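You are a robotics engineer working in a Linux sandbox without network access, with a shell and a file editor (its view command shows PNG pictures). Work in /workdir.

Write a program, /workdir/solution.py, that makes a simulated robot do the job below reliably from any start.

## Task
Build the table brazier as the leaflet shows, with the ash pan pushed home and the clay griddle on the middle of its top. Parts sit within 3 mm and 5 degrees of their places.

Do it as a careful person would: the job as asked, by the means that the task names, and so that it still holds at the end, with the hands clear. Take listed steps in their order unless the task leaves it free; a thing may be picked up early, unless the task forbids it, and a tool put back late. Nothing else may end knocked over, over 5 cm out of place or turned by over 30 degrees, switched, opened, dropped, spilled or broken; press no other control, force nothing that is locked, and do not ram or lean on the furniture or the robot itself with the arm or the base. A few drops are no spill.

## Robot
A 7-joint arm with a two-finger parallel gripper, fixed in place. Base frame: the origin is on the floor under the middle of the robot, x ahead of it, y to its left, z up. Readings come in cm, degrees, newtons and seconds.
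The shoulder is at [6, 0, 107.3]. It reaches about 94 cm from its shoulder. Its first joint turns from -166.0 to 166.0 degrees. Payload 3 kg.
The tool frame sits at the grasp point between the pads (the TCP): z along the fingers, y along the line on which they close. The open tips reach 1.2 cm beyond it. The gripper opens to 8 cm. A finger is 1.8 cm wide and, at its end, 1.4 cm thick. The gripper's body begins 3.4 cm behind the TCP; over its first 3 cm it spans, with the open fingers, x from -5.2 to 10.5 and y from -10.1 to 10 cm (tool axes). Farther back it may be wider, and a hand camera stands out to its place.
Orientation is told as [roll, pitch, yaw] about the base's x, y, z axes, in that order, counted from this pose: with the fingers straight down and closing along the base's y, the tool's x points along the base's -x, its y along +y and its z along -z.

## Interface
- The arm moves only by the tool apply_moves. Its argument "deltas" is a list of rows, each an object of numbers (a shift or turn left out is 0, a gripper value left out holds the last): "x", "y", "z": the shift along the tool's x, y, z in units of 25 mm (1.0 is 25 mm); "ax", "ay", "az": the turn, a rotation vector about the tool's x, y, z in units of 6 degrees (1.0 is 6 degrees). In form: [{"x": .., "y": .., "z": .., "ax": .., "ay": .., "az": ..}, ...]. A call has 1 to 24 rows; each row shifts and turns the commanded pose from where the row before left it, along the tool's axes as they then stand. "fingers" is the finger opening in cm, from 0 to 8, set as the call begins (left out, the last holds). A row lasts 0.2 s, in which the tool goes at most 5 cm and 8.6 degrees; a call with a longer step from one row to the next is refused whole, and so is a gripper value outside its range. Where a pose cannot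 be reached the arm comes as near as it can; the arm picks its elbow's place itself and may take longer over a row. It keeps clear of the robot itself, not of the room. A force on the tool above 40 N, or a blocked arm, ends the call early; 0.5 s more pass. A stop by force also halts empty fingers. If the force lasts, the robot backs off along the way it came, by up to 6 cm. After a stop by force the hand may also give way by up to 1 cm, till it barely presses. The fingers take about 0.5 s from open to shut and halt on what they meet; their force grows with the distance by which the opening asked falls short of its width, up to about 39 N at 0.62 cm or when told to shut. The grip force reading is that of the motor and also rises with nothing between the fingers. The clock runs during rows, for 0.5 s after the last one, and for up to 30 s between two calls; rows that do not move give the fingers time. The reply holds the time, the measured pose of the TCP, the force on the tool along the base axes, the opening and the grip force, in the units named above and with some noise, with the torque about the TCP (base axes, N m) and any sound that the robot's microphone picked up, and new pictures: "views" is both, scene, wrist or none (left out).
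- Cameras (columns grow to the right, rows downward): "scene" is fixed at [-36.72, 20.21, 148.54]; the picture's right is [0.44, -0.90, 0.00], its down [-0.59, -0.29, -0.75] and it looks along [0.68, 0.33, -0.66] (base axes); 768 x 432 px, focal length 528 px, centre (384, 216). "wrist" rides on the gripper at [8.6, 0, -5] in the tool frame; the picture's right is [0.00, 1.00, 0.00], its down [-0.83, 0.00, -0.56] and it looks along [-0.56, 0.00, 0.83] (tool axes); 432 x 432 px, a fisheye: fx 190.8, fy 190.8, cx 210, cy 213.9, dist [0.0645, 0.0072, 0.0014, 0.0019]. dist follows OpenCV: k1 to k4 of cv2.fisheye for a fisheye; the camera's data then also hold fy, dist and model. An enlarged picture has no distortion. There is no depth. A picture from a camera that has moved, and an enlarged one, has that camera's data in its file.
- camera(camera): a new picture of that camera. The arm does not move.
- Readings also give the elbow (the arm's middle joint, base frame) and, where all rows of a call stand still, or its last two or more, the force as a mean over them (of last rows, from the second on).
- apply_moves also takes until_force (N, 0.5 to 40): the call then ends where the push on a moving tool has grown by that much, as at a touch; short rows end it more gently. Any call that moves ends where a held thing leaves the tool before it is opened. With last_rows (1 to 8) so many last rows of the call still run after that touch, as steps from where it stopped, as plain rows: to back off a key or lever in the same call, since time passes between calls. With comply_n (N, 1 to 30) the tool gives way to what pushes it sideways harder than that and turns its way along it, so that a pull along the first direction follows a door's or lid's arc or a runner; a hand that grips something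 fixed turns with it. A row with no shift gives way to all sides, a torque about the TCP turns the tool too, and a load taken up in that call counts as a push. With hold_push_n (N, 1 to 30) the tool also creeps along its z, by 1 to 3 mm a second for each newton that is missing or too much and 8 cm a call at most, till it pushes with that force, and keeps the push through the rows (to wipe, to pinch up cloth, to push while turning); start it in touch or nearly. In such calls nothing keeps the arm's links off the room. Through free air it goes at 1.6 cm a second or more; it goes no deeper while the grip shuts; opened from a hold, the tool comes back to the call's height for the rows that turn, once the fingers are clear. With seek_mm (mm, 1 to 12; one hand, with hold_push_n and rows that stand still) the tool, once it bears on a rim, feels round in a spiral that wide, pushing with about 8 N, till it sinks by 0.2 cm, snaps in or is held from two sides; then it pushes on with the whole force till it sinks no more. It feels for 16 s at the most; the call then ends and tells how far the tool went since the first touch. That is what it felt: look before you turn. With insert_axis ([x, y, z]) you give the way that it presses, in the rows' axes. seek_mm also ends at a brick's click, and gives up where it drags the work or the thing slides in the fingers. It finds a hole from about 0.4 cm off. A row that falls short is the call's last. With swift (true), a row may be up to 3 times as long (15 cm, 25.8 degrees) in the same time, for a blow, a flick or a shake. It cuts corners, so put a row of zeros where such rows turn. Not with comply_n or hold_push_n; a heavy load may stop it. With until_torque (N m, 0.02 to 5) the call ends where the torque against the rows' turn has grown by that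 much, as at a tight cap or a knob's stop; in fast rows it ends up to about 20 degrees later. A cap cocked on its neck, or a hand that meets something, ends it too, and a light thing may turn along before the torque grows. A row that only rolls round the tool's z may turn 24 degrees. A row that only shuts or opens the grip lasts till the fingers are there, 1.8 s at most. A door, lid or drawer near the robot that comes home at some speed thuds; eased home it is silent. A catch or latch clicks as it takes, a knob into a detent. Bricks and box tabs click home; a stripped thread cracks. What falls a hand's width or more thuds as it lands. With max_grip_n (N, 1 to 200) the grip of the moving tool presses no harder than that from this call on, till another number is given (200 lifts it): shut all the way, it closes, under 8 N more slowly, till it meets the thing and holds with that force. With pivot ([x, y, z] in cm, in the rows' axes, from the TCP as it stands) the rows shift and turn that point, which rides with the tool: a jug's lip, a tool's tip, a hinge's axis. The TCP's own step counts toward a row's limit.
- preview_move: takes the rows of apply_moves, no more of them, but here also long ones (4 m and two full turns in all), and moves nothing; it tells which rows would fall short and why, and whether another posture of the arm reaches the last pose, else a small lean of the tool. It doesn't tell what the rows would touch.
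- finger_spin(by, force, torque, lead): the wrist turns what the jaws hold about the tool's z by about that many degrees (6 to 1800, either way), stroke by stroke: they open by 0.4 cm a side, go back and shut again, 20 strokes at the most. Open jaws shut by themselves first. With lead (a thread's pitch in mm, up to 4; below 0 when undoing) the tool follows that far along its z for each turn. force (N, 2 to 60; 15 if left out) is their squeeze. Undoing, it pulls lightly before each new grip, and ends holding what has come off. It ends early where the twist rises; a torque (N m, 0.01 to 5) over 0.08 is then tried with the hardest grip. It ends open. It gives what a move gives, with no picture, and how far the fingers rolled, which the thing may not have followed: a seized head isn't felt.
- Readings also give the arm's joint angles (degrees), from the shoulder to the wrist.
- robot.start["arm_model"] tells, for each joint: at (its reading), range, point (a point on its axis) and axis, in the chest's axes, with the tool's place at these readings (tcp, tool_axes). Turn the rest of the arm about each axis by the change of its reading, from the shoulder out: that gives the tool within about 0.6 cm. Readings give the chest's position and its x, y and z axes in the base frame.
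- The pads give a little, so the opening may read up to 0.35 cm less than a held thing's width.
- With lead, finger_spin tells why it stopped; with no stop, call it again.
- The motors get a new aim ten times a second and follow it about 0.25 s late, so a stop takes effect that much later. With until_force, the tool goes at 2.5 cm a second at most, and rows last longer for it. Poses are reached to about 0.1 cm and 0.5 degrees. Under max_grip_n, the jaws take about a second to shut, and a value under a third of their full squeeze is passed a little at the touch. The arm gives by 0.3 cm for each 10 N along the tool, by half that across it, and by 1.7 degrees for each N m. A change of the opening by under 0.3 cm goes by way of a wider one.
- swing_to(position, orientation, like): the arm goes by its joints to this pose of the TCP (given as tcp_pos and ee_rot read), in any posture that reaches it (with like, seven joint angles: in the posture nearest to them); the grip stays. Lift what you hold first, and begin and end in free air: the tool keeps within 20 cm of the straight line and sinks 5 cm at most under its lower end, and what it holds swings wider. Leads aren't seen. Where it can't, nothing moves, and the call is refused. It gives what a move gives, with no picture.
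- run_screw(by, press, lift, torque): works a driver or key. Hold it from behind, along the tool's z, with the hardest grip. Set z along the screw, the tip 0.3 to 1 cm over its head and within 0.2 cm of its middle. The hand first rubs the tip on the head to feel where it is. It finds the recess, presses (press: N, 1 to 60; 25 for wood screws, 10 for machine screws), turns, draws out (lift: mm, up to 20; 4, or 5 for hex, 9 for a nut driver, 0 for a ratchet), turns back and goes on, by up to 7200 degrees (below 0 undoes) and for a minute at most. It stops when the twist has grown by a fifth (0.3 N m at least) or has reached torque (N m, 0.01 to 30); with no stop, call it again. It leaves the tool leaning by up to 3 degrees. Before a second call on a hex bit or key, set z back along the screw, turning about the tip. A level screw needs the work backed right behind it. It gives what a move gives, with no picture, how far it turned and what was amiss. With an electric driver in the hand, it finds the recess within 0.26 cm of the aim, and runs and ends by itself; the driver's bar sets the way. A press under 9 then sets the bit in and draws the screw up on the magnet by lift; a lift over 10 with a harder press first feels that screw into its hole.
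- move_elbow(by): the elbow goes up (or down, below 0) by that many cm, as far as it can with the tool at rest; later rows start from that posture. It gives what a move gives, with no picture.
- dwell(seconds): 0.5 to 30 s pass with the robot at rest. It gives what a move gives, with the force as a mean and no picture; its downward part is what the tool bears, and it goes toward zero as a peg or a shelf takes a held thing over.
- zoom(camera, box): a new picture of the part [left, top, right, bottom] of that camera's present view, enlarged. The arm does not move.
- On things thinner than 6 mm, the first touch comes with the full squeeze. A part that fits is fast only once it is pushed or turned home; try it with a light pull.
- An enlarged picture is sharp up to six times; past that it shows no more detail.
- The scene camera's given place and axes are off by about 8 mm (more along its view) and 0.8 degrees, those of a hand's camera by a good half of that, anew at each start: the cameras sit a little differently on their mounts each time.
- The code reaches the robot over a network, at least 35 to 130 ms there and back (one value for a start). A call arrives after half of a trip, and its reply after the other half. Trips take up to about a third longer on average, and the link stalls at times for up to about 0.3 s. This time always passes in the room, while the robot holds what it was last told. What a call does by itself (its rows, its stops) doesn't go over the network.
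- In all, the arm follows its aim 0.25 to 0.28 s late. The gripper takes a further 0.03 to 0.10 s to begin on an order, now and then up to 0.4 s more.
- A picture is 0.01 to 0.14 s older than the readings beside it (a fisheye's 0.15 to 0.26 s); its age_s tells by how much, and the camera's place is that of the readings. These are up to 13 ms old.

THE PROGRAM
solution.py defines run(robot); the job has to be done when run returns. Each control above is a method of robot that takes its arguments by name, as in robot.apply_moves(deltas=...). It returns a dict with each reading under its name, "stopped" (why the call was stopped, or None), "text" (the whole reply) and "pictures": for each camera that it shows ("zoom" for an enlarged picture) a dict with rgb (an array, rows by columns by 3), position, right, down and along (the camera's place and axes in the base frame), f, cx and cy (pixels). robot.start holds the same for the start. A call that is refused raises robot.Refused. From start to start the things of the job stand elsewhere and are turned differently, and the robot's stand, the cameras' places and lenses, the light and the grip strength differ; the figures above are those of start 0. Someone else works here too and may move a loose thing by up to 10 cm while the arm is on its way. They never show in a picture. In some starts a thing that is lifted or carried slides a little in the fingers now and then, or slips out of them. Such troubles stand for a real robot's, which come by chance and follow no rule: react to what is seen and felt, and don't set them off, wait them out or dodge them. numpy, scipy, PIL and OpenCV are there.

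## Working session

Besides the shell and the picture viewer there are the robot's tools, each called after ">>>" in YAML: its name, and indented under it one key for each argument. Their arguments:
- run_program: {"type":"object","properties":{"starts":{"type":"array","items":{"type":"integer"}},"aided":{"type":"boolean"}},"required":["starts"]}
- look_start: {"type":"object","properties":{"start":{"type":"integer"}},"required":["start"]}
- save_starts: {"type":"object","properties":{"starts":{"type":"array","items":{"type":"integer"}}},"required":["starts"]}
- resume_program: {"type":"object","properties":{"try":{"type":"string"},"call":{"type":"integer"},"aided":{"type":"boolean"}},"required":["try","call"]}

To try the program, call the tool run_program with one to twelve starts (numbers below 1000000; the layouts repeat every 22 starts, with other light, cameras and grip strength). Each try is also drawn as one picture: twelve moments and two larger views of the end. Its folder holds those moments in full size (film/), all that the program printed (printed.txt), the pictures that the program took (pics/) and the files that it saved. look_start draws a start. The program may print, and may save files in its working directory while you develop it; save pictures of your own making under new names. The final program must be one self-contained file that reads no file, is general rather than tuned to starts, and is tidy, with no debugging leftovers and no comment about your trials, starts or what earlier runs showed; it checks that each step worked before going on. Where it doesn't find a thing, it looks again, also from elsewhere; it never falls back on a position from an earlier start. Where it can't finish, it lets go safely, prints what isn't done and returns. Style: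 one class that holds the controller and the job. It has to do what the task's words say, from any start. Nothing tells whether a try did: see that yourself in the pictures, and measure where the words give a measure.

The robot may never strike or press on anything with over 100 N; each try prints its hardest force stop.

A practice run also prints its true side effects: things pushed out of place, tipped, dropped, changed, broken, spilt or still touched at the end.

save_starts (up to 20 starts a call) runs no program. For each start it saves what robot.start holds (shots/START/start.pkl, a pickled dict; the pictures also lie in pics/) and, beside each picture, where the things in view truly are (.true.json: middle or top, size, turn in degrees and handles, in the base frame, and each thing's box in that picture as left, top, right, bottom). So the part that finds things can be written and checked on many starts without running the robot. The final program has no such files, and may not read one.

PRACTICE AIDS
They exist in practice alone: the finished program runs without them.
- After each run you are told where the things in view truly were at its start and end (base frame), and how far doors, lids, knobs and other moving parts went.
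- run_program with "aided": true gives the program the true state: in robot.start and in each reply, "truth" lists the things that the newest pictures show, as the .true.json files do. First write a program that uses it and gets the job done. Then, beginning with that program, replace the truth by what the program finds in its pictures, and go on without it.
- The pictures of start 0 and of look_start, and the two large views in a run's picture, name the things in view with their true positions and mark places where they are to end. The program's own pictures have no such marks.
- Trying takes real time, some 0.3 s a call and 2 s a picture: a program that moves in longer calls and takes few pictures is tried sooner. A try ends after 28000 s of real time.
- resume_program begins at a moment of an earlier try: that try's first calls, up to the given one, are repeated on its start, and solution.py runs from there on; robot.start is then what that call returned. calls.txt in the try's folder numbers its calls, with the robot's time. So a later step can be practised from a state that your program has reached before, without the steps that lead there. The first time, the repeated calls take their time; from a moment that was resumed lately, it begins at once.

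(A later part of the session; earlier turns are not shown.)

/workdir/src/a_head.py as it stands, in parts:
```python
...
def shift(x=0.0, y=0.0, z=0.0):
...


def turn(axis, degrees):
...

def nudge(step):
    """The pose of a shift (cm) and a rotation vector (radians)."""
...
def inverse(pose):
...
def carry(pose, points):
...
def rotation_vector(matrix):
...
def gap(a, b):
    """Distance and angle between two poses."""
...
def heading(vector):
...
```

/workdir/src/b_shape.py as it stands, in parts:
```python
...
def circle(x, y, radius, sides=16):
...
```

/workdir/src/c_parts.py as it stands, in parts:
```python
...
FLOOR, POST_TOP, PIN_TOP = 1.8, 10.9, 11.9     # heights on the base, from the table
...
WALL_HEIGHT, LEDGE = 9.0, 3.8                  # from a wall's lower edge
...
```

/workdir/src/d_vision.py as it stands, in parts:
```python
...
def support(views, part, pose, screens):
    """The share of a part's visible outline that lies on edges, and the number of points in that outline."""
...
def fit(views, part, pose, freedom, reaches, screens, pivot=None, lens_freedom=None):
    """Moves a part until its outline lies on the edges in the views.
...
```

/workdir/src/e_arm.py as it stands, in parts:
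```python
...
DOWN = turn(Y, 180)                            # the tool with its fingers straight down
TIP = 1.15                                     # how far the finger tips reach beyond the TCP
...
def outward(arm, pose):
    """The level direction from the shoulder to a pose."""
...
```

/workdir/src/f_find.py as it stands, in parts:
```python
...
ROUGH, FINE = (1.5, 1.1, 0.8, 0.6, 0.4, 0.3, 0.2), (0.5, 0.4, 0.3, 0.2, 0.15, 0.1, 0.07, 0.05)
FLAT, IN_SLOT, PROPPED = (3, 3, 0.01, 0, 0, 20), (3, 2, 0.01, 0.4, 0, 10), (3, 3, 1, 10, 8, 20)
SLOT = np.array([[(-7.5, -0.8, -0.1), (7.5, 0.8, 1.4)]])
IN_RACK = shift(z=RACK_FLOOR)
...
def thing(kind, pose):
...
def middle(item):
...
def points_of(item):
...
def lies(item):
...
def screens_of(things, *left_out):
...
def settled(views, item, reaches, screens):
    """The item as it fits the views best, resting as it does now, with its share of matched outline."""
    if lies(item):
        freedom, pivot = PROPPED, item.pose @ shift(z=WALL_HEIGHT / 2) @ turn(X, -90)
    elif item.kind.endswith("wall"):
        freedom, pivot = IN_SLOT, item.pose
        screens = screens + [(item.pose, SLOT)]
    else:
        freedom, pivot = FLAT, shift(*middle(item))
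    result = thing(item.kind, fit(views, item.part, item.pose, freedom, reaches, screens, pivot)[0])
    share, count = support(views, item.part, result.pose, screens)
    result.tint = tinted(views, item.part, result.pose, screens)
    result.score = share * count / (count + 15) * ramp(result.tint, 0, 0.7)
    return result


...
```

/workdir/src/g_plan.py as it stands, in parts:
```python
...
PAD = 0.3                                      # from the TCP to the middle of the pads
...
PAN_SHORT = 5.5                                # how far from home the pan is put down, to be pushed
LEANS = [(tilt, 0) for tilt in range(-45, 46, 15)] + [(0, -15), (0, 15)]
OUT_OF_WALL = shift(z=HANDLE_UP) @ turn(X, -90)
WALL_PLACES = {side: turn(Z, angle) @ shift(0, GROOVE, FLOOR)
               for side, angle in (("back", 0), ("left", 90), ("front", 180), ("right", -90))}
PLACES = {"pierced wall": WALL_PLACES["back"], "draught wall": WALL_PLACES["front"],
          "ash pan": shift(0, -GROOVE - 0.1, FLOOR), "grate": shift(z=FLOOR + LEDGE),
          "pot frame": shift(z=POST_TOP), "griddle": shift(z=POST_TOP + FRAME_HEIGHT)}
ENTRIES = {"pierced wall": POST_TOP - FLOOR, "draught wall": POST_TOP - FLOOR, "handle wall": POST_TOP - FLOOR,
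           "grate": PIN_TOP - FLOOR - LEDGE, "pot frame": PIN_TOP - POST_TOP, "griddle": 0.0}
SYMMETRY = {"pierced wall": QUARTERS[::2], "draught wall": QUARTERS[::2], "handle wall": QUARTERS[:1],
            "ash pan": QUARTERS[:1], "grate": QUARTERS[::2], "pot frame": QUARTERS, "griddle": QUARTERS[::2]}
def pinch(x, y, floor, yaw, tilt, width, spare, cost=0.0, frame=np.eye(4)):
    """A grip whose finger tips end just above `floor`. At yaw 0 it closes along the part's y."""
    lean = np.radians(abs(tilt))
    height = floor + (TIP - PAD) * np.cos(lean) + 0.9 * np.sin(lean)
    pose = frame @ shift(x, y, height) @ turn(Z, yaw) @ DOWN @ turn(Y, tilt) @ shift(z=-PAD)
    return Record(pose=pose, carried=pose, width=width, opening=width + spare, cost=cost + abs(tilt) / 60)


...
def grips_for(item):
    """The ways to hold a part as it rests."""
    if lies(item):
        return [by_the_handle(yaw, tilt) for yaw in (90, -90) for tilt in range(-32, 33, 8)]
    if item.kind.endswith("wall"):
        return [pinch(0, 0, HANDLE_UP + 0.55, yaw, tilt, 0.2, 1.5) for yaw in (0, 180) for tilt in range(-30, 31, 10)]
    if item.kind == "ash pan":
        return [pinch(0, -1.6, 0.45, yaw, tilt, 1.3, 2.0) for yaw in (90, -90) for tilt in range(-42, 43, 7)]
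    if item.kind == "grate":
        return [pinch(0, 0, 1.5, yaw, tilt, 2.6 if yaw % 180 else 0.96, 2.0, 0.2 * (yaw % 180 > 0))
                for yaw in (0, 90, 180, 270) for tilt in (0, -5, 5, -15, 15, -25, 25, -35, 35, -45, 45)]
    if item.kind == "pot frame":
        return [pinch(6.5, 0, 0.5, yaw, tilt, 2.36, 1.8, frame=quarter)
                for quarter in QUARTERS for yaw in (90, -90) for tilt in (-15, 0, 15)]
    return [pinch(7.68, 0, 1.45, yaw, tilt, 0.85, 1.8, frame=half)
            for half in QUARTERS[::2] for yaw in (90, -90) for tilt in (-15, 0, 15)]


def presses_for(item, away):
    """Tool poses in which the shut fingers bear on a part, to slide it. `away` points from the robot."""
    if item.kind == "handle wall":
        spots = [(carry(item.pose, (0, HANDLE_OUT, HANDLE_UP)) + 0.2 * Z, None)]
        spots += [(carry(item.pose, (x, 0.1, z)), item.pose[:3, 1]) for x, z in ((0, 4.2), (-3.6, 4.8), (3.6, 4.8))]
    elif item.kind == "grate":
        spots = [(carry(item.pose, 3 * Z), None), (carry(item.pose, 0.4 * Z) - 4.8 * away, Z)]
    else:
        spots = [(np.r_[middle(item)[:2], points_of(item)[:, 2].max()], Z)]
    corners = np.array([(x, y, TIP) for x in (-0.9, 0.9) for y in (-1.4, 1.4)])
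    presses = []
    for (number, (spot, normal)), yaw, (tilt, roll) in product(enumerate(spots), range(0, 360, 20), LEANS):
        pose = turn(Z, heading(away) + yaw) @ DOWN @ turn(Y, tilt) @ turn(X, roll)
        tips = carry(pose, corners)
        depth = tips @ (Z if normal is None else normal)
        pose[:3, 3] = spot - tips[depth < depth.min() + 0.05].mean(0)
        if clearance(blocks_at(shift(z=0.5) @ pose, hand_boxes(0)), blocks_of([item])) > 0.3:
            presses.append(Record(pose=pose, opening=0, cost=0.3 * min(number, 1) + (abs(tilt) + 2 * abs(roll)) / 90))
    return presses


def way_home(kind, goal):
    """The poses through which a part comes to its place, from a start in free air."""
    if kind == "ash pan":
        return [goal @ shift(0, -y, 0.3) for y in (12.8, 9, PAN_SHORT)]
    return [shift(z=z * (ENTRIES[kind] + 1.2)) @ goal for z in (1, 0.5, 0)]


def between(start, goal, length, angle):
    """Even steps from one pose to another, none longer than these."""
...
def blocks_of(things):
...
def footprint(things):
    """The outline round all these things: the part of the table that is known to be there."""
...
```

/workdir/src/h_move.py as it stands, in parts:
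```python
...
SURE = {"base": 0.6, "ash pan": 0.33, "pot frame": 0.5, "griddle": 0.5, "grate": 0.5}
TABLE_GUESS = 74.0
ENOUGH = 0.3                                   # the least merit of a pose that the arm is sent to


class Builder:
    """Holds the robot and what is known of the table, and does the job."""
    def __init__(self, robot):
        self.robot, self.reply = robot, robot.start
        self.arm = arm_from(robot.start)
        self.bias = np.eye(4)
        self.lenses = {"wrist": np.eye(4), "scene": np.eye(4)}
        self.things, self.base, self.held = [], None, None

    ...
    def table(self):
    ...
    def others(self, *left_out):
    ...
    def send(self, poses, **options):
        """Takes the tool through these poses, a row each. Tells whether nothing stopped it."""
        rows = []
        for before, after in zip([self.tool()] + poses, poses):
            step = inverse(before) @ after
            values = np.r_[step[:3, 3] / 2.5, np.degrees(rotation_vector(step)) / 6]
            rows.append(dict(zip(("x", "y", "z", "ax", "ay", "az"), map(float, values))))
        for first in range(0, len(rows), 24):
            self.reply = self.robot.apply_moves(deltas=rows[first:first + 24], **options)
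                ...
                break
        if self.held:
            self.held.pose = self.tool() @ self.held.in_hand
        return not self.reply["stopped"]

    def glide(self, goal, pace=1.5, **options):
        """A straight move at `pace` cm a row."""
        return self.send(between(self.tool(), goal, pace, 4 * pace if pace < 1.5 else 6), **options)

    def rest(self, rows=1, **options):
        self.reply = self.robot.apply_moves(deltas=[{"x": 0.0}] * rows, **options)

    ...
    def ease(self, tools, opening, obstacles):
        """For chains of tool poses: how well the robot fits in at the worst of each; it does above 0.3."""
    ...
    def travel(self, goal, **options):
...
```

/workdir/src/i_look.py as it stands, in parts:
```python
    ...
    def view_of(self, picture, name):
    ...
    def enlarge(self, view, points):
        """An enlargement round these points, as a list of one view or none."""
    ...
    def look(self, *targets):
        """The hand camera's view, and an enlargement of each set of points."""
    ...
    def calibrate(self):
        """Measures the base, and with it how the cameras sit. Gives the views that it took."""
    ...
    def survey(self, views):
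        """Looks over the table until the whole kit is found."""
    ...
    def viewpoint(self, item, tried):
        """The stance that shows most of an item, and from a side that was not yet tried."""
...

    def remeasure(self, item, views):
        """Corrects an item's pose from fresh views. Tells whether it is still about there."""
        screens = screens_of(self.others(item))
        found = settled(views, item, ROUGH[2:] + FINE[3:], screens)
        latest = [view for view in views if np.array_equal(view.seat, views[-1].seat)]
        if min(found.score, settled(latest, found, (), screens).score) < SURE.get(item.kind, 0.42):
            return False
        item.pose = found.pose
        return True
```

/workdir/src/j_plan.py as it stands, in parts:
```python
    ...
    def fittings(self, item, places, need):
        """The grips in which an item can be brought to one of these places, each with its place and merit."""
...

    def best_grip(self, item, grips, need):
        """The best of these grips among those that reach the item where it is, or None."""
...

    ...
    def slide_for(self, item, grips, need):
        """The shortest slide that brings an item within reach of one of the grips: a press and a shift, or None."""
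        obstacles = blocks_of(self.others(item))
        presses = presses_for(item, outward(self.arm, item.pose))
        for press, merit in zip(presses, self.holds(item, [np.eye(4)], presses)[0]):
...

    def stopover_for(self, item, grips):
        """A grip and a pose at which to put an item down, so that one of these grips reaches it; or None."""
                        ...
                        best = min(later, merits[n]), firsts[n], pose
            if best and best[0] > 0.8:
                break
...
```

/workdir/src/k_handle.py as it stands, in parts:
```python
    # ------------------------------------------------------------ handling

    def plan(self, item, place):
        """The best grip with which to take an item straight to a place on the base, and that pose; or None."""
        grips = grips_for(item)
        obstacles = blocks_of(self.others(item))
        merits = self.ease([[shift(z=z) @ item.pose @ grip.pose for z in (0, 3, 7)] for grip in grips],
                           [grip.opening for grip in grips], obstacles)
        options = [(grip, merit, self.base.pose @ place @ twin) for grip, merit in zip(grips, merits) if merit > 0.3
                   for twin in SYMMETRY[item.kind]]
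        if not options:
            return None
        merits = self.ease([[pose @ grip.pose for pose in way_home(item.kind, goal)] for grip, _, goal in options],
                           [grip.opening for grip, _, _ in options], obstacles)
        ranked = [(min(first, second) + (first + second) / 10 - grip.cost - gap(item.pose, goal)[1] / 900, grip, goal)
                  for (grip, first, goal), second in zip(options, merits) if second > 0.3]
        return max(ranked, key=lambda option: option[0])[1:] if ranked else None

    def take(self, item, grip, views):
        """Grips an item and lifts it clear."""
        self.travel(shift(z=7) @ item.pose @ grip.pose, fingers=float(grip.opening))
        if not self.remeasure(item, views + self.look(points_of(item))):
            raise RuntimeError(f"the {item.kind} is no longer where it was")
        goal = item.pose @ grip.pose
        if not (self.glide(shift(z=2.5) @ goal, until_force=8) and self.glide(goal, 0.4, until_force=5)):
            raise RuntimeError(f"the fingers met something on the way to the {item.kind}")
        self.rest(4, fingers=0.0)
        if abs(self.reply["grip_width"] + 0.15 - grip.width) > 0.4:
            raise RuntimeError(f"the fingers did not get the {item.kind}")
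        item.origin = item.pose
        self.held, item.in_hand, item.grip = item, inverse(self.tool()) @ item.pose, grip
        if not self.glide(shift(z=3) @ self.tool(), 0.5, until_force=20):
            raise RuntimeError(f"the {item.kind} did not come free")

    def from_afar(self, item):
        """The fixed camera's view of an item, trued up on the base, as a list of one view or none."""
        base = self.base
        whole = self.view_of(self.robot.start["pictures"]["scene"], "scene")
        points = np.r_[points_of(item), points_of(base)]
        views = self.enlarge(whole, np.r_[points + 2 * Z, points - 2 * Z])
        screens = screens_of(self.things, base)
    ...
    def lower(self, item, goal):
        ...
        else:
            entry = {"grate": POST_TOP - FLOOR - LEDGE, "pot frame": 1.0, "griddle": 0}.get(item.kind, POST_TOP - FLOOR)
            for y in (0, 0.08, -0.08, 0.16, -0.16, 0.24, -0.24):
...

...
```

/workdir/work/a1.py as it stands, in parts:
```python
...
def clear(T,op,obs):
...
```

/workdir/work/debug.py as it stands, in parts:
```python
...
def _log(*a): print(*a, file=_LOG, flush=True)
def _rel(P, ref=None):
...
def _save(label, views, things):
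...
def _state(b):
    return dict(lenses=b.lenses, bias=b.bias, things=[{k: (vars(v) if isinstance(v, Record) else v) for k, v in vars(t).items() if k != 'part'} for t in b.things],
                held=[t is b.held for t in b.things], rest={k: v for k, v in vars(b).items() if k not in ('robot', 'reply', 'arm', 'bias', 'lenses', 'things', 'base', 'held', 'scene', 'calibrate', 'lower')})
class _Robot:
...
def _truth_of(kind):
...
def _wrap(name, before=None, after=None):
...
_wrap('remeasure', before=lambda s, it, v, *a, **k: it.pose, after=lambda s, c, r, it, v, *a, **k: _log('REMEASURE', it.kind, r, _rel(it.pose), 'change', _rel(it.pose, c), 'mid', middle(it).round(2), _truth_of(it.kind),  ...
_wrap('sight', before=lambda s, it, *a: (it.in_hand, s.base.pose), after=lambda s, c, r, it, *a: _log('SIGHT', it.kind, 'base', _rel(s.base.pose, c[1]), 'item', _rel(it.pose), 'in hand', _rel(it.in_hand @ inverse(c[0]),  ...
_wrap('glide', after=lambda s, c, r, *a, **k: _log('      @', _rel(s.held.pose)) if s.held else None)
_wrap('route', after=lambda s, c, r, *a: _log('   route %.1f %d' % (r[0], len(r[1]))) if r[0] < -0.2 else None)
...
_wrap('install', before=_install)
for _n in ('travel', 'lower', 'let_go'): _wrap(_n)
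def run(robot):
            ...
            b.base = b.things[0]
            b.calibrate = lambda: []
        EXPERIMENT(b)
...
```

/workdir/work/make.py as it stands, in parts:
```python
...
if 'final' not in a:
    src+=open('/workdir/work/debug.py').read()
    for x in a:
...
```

```bash
cd /workdir && python3 - <<'E'
s=open('src/g_plan.py').read()
s=s.replace('LEANS = [(tilt, 0) for tilt in range(-45, 46, 15)] + [(0, -15), (0, 15)]','LEANS = [(sign * tilt, 0) for tilt in (5, 10, 20, 30, 45) for sign in (1, -1)] + [(0, 0), (0, -15), (0, 15)]')
s=s.replace('def presses_for(item, away):','def presses_for(item, away, facing):').replace('range(0, 360, 20), LEANS','range(0, 360, 15), LEANS').replace('turn(Z, heading(away) + yaw) @ DOWN @ turn(Y, tilt) @ turn(X, roll)','turn(Z, facing + yaw) @ DOWN @ turn(Y, tilt) @ turn(X, roll)')
s=s.replace('"grate": PIN_TOP - FLOOR - LEDGE','"grate": POST_TOP - FLOOR - LEDGE')
s=s.replace('''def way_home(''','''def pushes():
    """Tool poses, seen from the ash pan, in which the shut fingers' edge bears on the end of its knob."""
    return [shift(0, -2.72, 1.7) @ turn(X, lean) @ turn(Z, 90 * side) @ DOWN @ shift(0.9 * side, 0, -TIP)
            for lean in range(25, 61, 5) for side in (1, -1)]


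def trials(kind):
    """Shifts to try one by one where a part bears on a rim instead of going in."""
    if kind.endswith("wall"):
        return [shift(y=y) for y in (0, 0, 0.1, -0.1, 0.2, -0.2, 0.32, -0.32)]
    rings = [shift(x, y) for radius in (0.13, 0.27) for x, y in circle(0, 0, radius, 6)]
    return [np.eye(4)] * 2 + rings


def way_home(''')
open('src/g_plan.py','w').write(s)
s=open('src/j_plan.py').read()
s=s.replace('presses_for(item, outward(self.arm, item.pose))','presses_for(item, outward(self.arm, item.pose), heading(self.base.pose[:3, 0]))')
open('src/j_plan.py','w').write(s)

s=open('src/f_find.py').read()
s=s.replace('''FLAT, IN_SLOT, PROPPED = (3, 3, 0.01, 0, 0, 20), (3, 2, 0.01, 0.4, 0, 10), (3, 3, 1, 10, 8, 20)''','''FLAT, IN_SLOT, PROPPED = (3, 3, 0.01, 0, 0, 20), (3, 2, 0.01, 0.4, 0, 10), (3, 3, 1, 10, 8, 20)
BUILT_IN = (0.3, 0.3, 0.3, 1.5, 1.5, 3)''')
s=s.replace('''    if lies(item):
        freedom, pivot = PROPPED,''','''    if item.placed:
        freedom, pivot = BUILT_IN, shift(*middle(item))
    elif lies(item):
        freedom, pivot = PROPPED,''')
s=s.replace('''    result.tint = tinted''','''    result.count = count
    result.tint = tinted''')
open('src/f_find.py','w').write(s)

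s=open('src/h_move.py').read()
s=s.replace('''        if self.held:
            self.held.pose = self.tool() @ self.held.in_hand
        return''','''        if self.held:
            item = self.held
            item.pose = self.tool() @ item.in_hand
            if "left the tool" in (self.reply["stopped"] or "") or self.reply["grip_width"] < 0.3 * item.grip.width:
                self.held = None
                raise RuntimeError(f"the {item.kind} slipped out of the fingers")
        return''')
s=s.replace('''    def rest(self''','''    def step(self, offset, pace=1.5, **options):
        """A straight move by an offset, with no turn."""
        return self.glide(shift(*offset) @ self.tool(), pace, **options)

    def rest(self''')
s=s.replace("self.things, self.base, self.held = [], None, None","self.things, self.base, self.held, self.ground = [], None, None, None")
open('src/h_move.py','w').write(s)

s=open('src/i_look.py').read()
a=s.index('    def remeasure(')
s=s[:a]+'''    def remeasure(self, item, views):
        """Corrects an item's pose from fresh views. Tells whether it is still about there."""
        screens = screens_of(self.others(item))
        found = settled(views, item, ROUGH[2:] + FINE[3:], screens)
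        found.placed = item.placed
        latest = settled([view for view in views if np.array_equal(view.seat, views[-1].seat)], found, (), screens)
        sure = SURE.get(item.kind, 0.42)
        if found.score < sure or latest.count > 40 and latest.score < 0.8 * sure:
            return False
        item.pose = found.pose
        return True

    def locate(self, item):
        """Looks at an item and corrects its pose. Gives the views."""
        views, tried = [], []
        for _ in range(3):
            self.travel(self.viewpoint(item, tried))
            views += self.look(points_of(item))
            tried.append(views[-1].camera[:3, 3])
            if item.placed:
                self.follow_base(views)
            if self.remeasure(item, views):
                return views
        raise RuntimeError(f"the {item.kind} is not to be seen")

    def from_afar(self, item):
        """The fixed camera's view of an item, trued up on the base, as a list of one view or none."""
        base = self.base
        whole = self.view_of(self.robot.start["pictures"]["scene"], "scene")
        points = np.r_[points_of(item), points_of(base)]
        views = self.enlarge(whole, np.r_[points + 2 * Z, points - 2 * Z])
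        screens = screens_of(self.things, base)
        grid = sorted(product(np.arange(-2, 2.1, 0.5), repeat=2), key=np.linalg.norm)
        for view in views:
            for pitch, yaw in grid:
                view.camera = view.seat @ self.lenses["scene"] @ turn(X, pitch) @ turn(Y, yaw)
                view.camera = view.camera @ fit([view], base.part, base.pose, np.zeros(6), ROUGH[1:] + FINE[4:], screens,
                                                lens_freedom=(0.5, 0.5, 1, 1, 1, 0.7))[1]
                share, count = support([view], base.part, base.pose, screens)
                if share > 0.5 and count > 60:
                    self.lenses["scene"] = inverse(view.seat) @ view.camera
                    return [view]
        return []

    def follow_base(self, views):
        """Corrects the pose of the base, and of all that is built on it."""
        base = self.base
        pose, _ = fit(views, base.part, base.pose, (0.3, 0.3, 0.03, 0, 0, 1), ROUGH[3:] + FINE[3:],
                      screens_of(self.things, base))
        moved = pose @ inverse(base.pose)
        for item in self.things:
            if item.placed or item is base:
                item.pose = moved @ item.pose

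    def sight(self, over_base=True):
        """Measures how the held item sits in the fingers, and the base in the same pictures."""
        item, tool = self.held, self.tool()
        posts = points_of(self.base)[self.base.part.points[:, 2] > POST_TOP - 0.1]
        views = self.look(np.r_[points_of(item), posts]) if over_base else self.look()
        tool = self.tool()
        item.pose = tool @ item.in_hand
        if over_base:
            self.follow_base(views)
            views += self.from_afar(item)
        screens, tips, best = screens_of(self.things, item), tool @ shift(z=PAD), None
        for angle in (0, 7, -7, 14, -14, 22, -22, 30, -30):
            guess = tips @ turn(Y, angle) @ inverse(tips) @ item.pose
            pose, _ = fit(views, item.part, guess, item.grip.play, ROUGH[2:4] + FINE, screens, tips)
            share = support(views, item.part, pose, screens)[0] - abs(angle) / 400
            if best is None or share > best[0]:
                best = share, pose
            if best[0] > 0.65:
                break
        item.pose, item.in_hand = best[1], inverse(tool) @ best[1]
        return views

'''
open('src/i_look.py','w').write(s)

s=open('src/g_plan.py').read()
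s=s.replace('''    return Record(pose=pose, carried=pose, width=width, opening=width + spare, cost=cost + abs(tilt) / 60)''','''    play = (0.4, 0.06, 0.3, 0.15, 4, 0.3) if width < 0.5 else (0.4, 0.15, 0.4, 3, 6, 1.5)
    return Record(pose=pose, carried=pose, width=width, opening=width + spare, cost=cost + abs(tilt) / 60, play=play)''')
open('src/g_plan.py','w').write(s)

open('src/k_handle.py','w').write('''    # ------------------------------------------------------------ handling

    def take(self, item, grip, views):
        """Grips an item and lifts it clear."""
        self.travel(shift(z=6) @ item.pose @ grip.pose, fingers=float(grip.opening))
        if not self.remeasure(item, views + self.look(points_of(item))):
            raise RuntimeError(f"the {item.kind} is no longer where it was")
        goal = item.pose @ grip.pose
        if not (self.glide(shift(z=2.5) @ goal, until_force=6) and self.step(goal[:3, 3] - self.tool()[:3, 3], 0.4, until_force=5)):
            raise RuntimeError(f"the hand met something on the way to the {item.kind}")
        self.rest(4, fingers=0.0)
        if not 0.3 * grip.width < self.reply["grip_width"] < grip.width + 0.3 or self.reply["grip_width"] < grip.width - 0.5:
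            raise RuntimeError(f"the fingers did not get the {item.kind}")
        off = inverse(goal) @ self.tool()
        kept = np.r_[off[:3, 3], rotation_vector(off)] * (1, 0, 1, 0, 1, 0)
        self.held, item.grip, item.origin, item.placed = item, grip, item.pose, False
        item.in_hand = inverse(grip.carried @ nudge(kept))
        height = ENTRIES[item.kind] + 1.2 if self.on_base(item) else 6 if lies(item) else 3
        if not self.step(height * Z, 0.5, until_force=15):
            raise RuntimeError(f"the {item.kind} did not come free")
        if grip.width > 0.5:
            self.sight(over_base=False)

    def on_base(self, item):
        return np.abs(carry(inverse(self.base.pose), middle(item))[:2]).max() < 7.5

    def servo(self, pose, tolerance=0.045):
        """Brings the held item to a pose, correcting until its lowest points are there."""
        item = self.held
        points = item.part.points[item.part.points[:, 2] < item.part.points[:, 2].min() + 0.05]
        slack = tolerance * np.array([3 if item.kind.endswith("wall") else 1, 1, 3])
        for attempt in range(7):
            error = (carry(inverse(pose) @ item.pose, points) - points).mean(0)
            if gap(pose, item.pose)[1] > 0.35 + 0.05 * attempt:
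                self.glide(pose @ inverse(item.in_hand), 0.4, until_force=6)
            elif np.any(np.abs(error) > slack):
                self.step(-pose[:3, :3] @ np.where(np.abs(error) > 0.2, error, 0.65 * error), 0.4, until_force=6)
            else:
                break

    def enter(self, place):
        """Brings the held item's lower edge in between the posts or over the pins, feeling for the way."""
        item = self.held
        rim = ENTRIES[item.kind]
        for number, offset in enumerate(trials(item.kind)):
            if number < 2:
                self.sight()
            self.servo(shift(z=rim + 0.35) @ self.base.pose @ place @ offset)
            if self.step(-0.95 * Z, 0.08, until_force=3) and self.step(-0.1 * Z, until_force=3):
                return
            self.step(0.45 * Z)
        raise RuntimeError(f"the {item.kind} does not go in")

    def sink(self, level):
        """Lowers the held item till it rests, which should be at about this height."""
        item = self.held
        for _ in range(4):
            above = item.pose[2, 3] - level
            if above > 0.7 and not self.step(-(above - 0.45) * Z, 0.4, until_force=6):
                self.rest(4, comply_n=1.5)
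            elif not self.step(-(item.pose[2, 3] - level + 0.5) * Z, 0.1, until_force=4) and item.pose[2, 3] < level + 0.35:
                return
        raise RuntimeError(f"the {item.kind} does not come to rest where it should")

    def let_go(self):
        item, self.held = self.held, None
        self.rest(3, fingers=float(item.grip.opening))
        back = self.tool() @ shift(z=-0.8)
        self.send([back] + between(back, shift(z=5) @ back, 1.5, 6), until_force=10)

    def fit_in(self, place):
        """Brings the held item to its place on the base and lets go."""
        item = self.held
        self.travel(way_home(item.kind, self.base.pose @ place)[0] @ inverse(item.in_hand))
        if item.kind == "ash pan":
            self.sight()
            outside, _, inside = way_home(item.kind, self.base.pose @ place)
            self.servo(outside, 0.06)
            if not self.step(inside[:3, 3] - outside[:3, 3], 0.3, until_force=5):
                raise RuntimeError("the ash pan does not go through the notch")
            place = place @ shift(y=-PAN_SHORT)
        elif item.kind == "griddle":
            self.sight()
            self.servo(shift(z=0.5) @ self.base.pose @ place)
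        else:
            self.enter(place)
        self.sink((self.base.pose @ place)[2, 3])
        self.let_go()
        item.pose, item.placed = self.base.pose @ place, True

    def put_down(self, pose):
        """Sets the held item down on the table."""
        item = self.held
        self.travel(shift(z=3) @ pose @ inverse(item.in_hand))
        self.sink(pose[2, 3])
        self.let_go()
        item.pose = pose

    def push_home(self, pan):
        """Pushes the ash pan in with the shut fingers until it stops."""
        home = self.base.pose @ PLACES[pan.kind]
        short = -carry(inverse(home), pan.pose[:3, 3])[1]
        chains = [[shift(z=z) @ home @ shift(y=-y) @ push for y, z in ((short + 1, 3), (short + 1, 0), (-0.2, 0))]
                  for push in pushes()]
        above, start, _ = chains[np.argmax(self.ease(chains, 0, blocks_of(self.others(pan))))]
        self.travel(above, fingers=0.0)
        if self.glide(start, 0.8, until_force=6) and self.step(home[:3, 1] * (short + 0.4), 0.3, until_force=5):
            self.step(home[:3, 1] * 1.0, 0.08, until_force=3.5)
        pan.pose = home @ shift(y=min(0, carry(inverse(home), self.tool()[:3, 3])[1] - carry(inverse(home), start[:3, 3])[1] - short - 1))
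        self.step(-2 * home[:3, 1] + Z)

    def slide(self, item, press, offset, views):
        """Bears on an item with the shut fingers and slides it over the table."""
        press = inverse(item.pose) @ press
        self.travel(shift(z=6) @ item.pose @ press, fingers=0.0)
        if not self.remeasure(item, views + self.look(points_of(item))):
            raise RuntimeError(f"the {item.kind} is no longer where it was")
        goal = item.pose @ press
        if (not self.glide(shift(z=0.6) @ goal, 0.8, until_force=6) or self.step(-1.1 * Z, 0.1, until_force=4)
                or self.tool()[2, 3] > goal[2, 3] + 0.4):
            raise RuntimeError(f"the fingers did not come to bear on the {item.kind}")
        start = self.tool()
        self.step(-0.3 * Z, 0.1)
        self.step(offset, 0.4, until_force=15)
        item.pose = shift(*(self.tool()[:2, 3] - start[:2, 3])) @ item.pose
        self.step(4 * Z, 1.0)

''')
open('src/l_job.py','w').write('''    # ------------------------------------------------------------ the job

    def home_of(self, item, places):
        """The one of these places in which an item sits, or None."""
        for place, twin in product(places, SYMMETRY[item.kind]):
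            goal = self.base.pose @ place @ twin
            if np.linalg.norm(middle(item) - middle(thing(item.kind, goal))) < 0.25 and gap(goal, item.pose)[1] < 2.5:
                return place
        return None

    def advance(self, item, places, views):
        """Takes an item to one of the places, or else to where it can be taken from."""
        if item.kind == "ash pan" and item.placed:
            return self.push_home(item)
        for need in (0.7, 0.3, 0.1):
            grips = self.fittings(item, places, need)
            grip = grips and self.best_grip(item, grips, need)
            if grip:
                self.take(item, grip, views)
                return self.fit_in(grip.place)
            slide = grips and item.kind in ("handle wall", "grate") and self.slide_for(item, grips, need)
            if slide:
                return self.slide(item, *slide, views)
            stopover = grips and not item.kind.endswith("wall") and self.stopover_for(item, grips, need)
            if stopover:
                self.take(item, stopover[0], views)
                return self.put_down(stopover[1])
        raise RuntimeError(f"the hand cannot get at the {item.kind}")

    def install(self, item, places):
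        """Works on an item until it is seen to sit in one of the places, and gives that place."""
        for _ in range(6):
            views = self.locate(item)
            place = self.home_of(item, places)
            if place is not None:
                item.placed = True
                return place
            self.advance(item, places, views)
        raise RuntimeError(f"the {item.kind} is not in its place")

    def loose(self, kind):
        return [item for item in self.things if item.kind == kind and not item.placed]

    def side_walls(self):
        """The two handle walls. One that hangs by its handle goes in more easily on the left."""
        left, right = WALL_PLACES["left"], WALL_PLACES["right"]
        walls = self.loose("handle wall")
        walls.sort(key=lambda wall: lies(wall) + (lies(wall) and not self.best_grip(wall, self.fittings(wall, [left], 0.3), 0.3)))
        if walls and not self.on_base(walls[0]) and len(walls) == 2:
            if lies(walls[0]) and not self.best_grip(walls[0], self.fittings(walls[0], [right], 0.7), 0.7):
                self.install(walls[0], [left])
            self.install(walls[0], [right])
        for wall in self.loose("handle wall"):
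            self.install(wall, [left])

    def build(self):
        self.survey(self.calibrate())
        for kind in ("pierced wall", "handle wall", "draught wall", "ash pan", "grate", "pot frame", "griddle"):
            if kind == "handle wall":
                self.side_walls()
            for item in self.loose(kind):
                self.install(item, [PLACES[kind]])


def run(robot):
    Builder(robot).build()
''')
s=open('src/j_plan.py').read()
a=s.index('    def stopover_for(')
s=s[:a]+s[a:].replace('grips):','grips, need):',1).replace('ENOUGH','need').replace('best[0] > 0.8','best[0] > 0.9')
open('src/j_plan.py','w').write(s)
s=open('src/h_move.py').read()
s=s.replace('ENOUGH = 0.3                                   # the least merit of a pose that the arm is sent to\n','')
open('src/h_move.py','w').write(s)

s=open('work/debug.py').read()
a=s.index("_wrap('sight'");b=s.index("_wrap('glide'")
s=s[:a]+'''def _sight(s, c, r, *a, **k):
    it = s.held
    _log('SIGHT', it.kind, 'base', _rel(s.base.pose, c[1]), 'item', _rel(it.pose), 'from grip', _rel(it.in_hand @ it.grip.carried, np.eye(4)), ['%.2f/%d' % support([v], it.part, it.pose, screens_of(s.things, it)) for v in r], middle(it).round(2), _truth_of(it.kind), _save('sight_' + it.kind, r, s.things))
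_wrap('sight', before=lambda s, *a, **k: (s.held.in_hand, s.base.pose), after=_sight)
_wrap('slide', before=lambda s, it, press, off, *a: _log('SLIDE', it.kind, _rel(press @ DOWN), off.round(1)))
'''+s[b:]
s=s.replace("            b.calibrate = lambda: []","            b.survey = b.calibrate = lambda *a: []\n            if b.ground is None: b.ground = footprint(b.things)\n            b.robot.start = dict(b.robot.start, pictures=robot.camera(camera='scene')['pictures'])")
s=s.replace("'calibrate', 'lower')","'calibrate', 'survey')").replace("('travel', 'lower', 'let_go')","('travel', 'enter', 'sink', 'let_go', 'locate', 'advance')")
open('work/debug.py','w').write(s)
E
cd work; python3 make.py 016_start9:20
```

```text
1537 lines
```

>>> resume_program:
  try: "016_start9"
  call: 20
  aided: true

```text
start 9: the program ran to its end; ended at 201 s after 110 calls; force stops 0; side effects: br side0 is still touched; picture: runs/021_start9/film.png
truly, at the start (base frame, cm): pierced wall middle [41.3, 39.5, 79.3], turned 1.0 degrees; handle wall middle [40.9, 59.4, 75.5], turned 157.0 degrees; handle wall middle [41.3, 47.4, 79.3], turned 1.0 degrees; draught wall middle [41.4, 36.2, 79.3], turned 1.0 degrees; ash pan middle [58.5, 45.9, 75.7], turned 10.0 degrees; fire grate middle [59.1, 63.5, 75.5], turned 9.0 degrees; pot frame middle [1.0, 62.5, 75.0], turned 0.0 degrees; clay griddle middle [4.8, 43.1, 75.5], turned 87.0 degrees; wall rack middle [41.3, 42.3, 75.1], turned 1.0 degrees
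truly, at the end (base frame, cm): pierced wall middle [23.6, 57.2, 80.3], turned 0.0 degrees; handle wall middle [17.1, 50.5, 89.9], turned 91.0 degrees; handle wall middle [30.3, 50.6, 80.3], turned -90.0 degrees; draught wall middle [41.4, 36.2, 79.3], turned 1.0 degrees; ash pan middle [58.5, 45.9, 75.7], turned 10.0 degrees; fire grate middle [59.1, 63.5, 75.5], turned 9.0 degrees; pot frame middle [1.0, 62.5, 75.0], turned 0.0 degrees; clay griddle middle [4.8, 43.1, 75.5], turned 87.0 degrees; brazier base middle [23.5, 49.2, 79.9], turned 0.0 degrees; wall rack middle [41.3, 42.3, 75.1], turned 1.0 degrees; brazier leaflet middle [26.5, 80.4, 87.3], turned 0.0 degrees
 raise RuntimeError(f"the {item.kind} does not go in")
RuntimeError: the handle wall does not go in

calls 129 t 201.1 real 196 cpu 10
```

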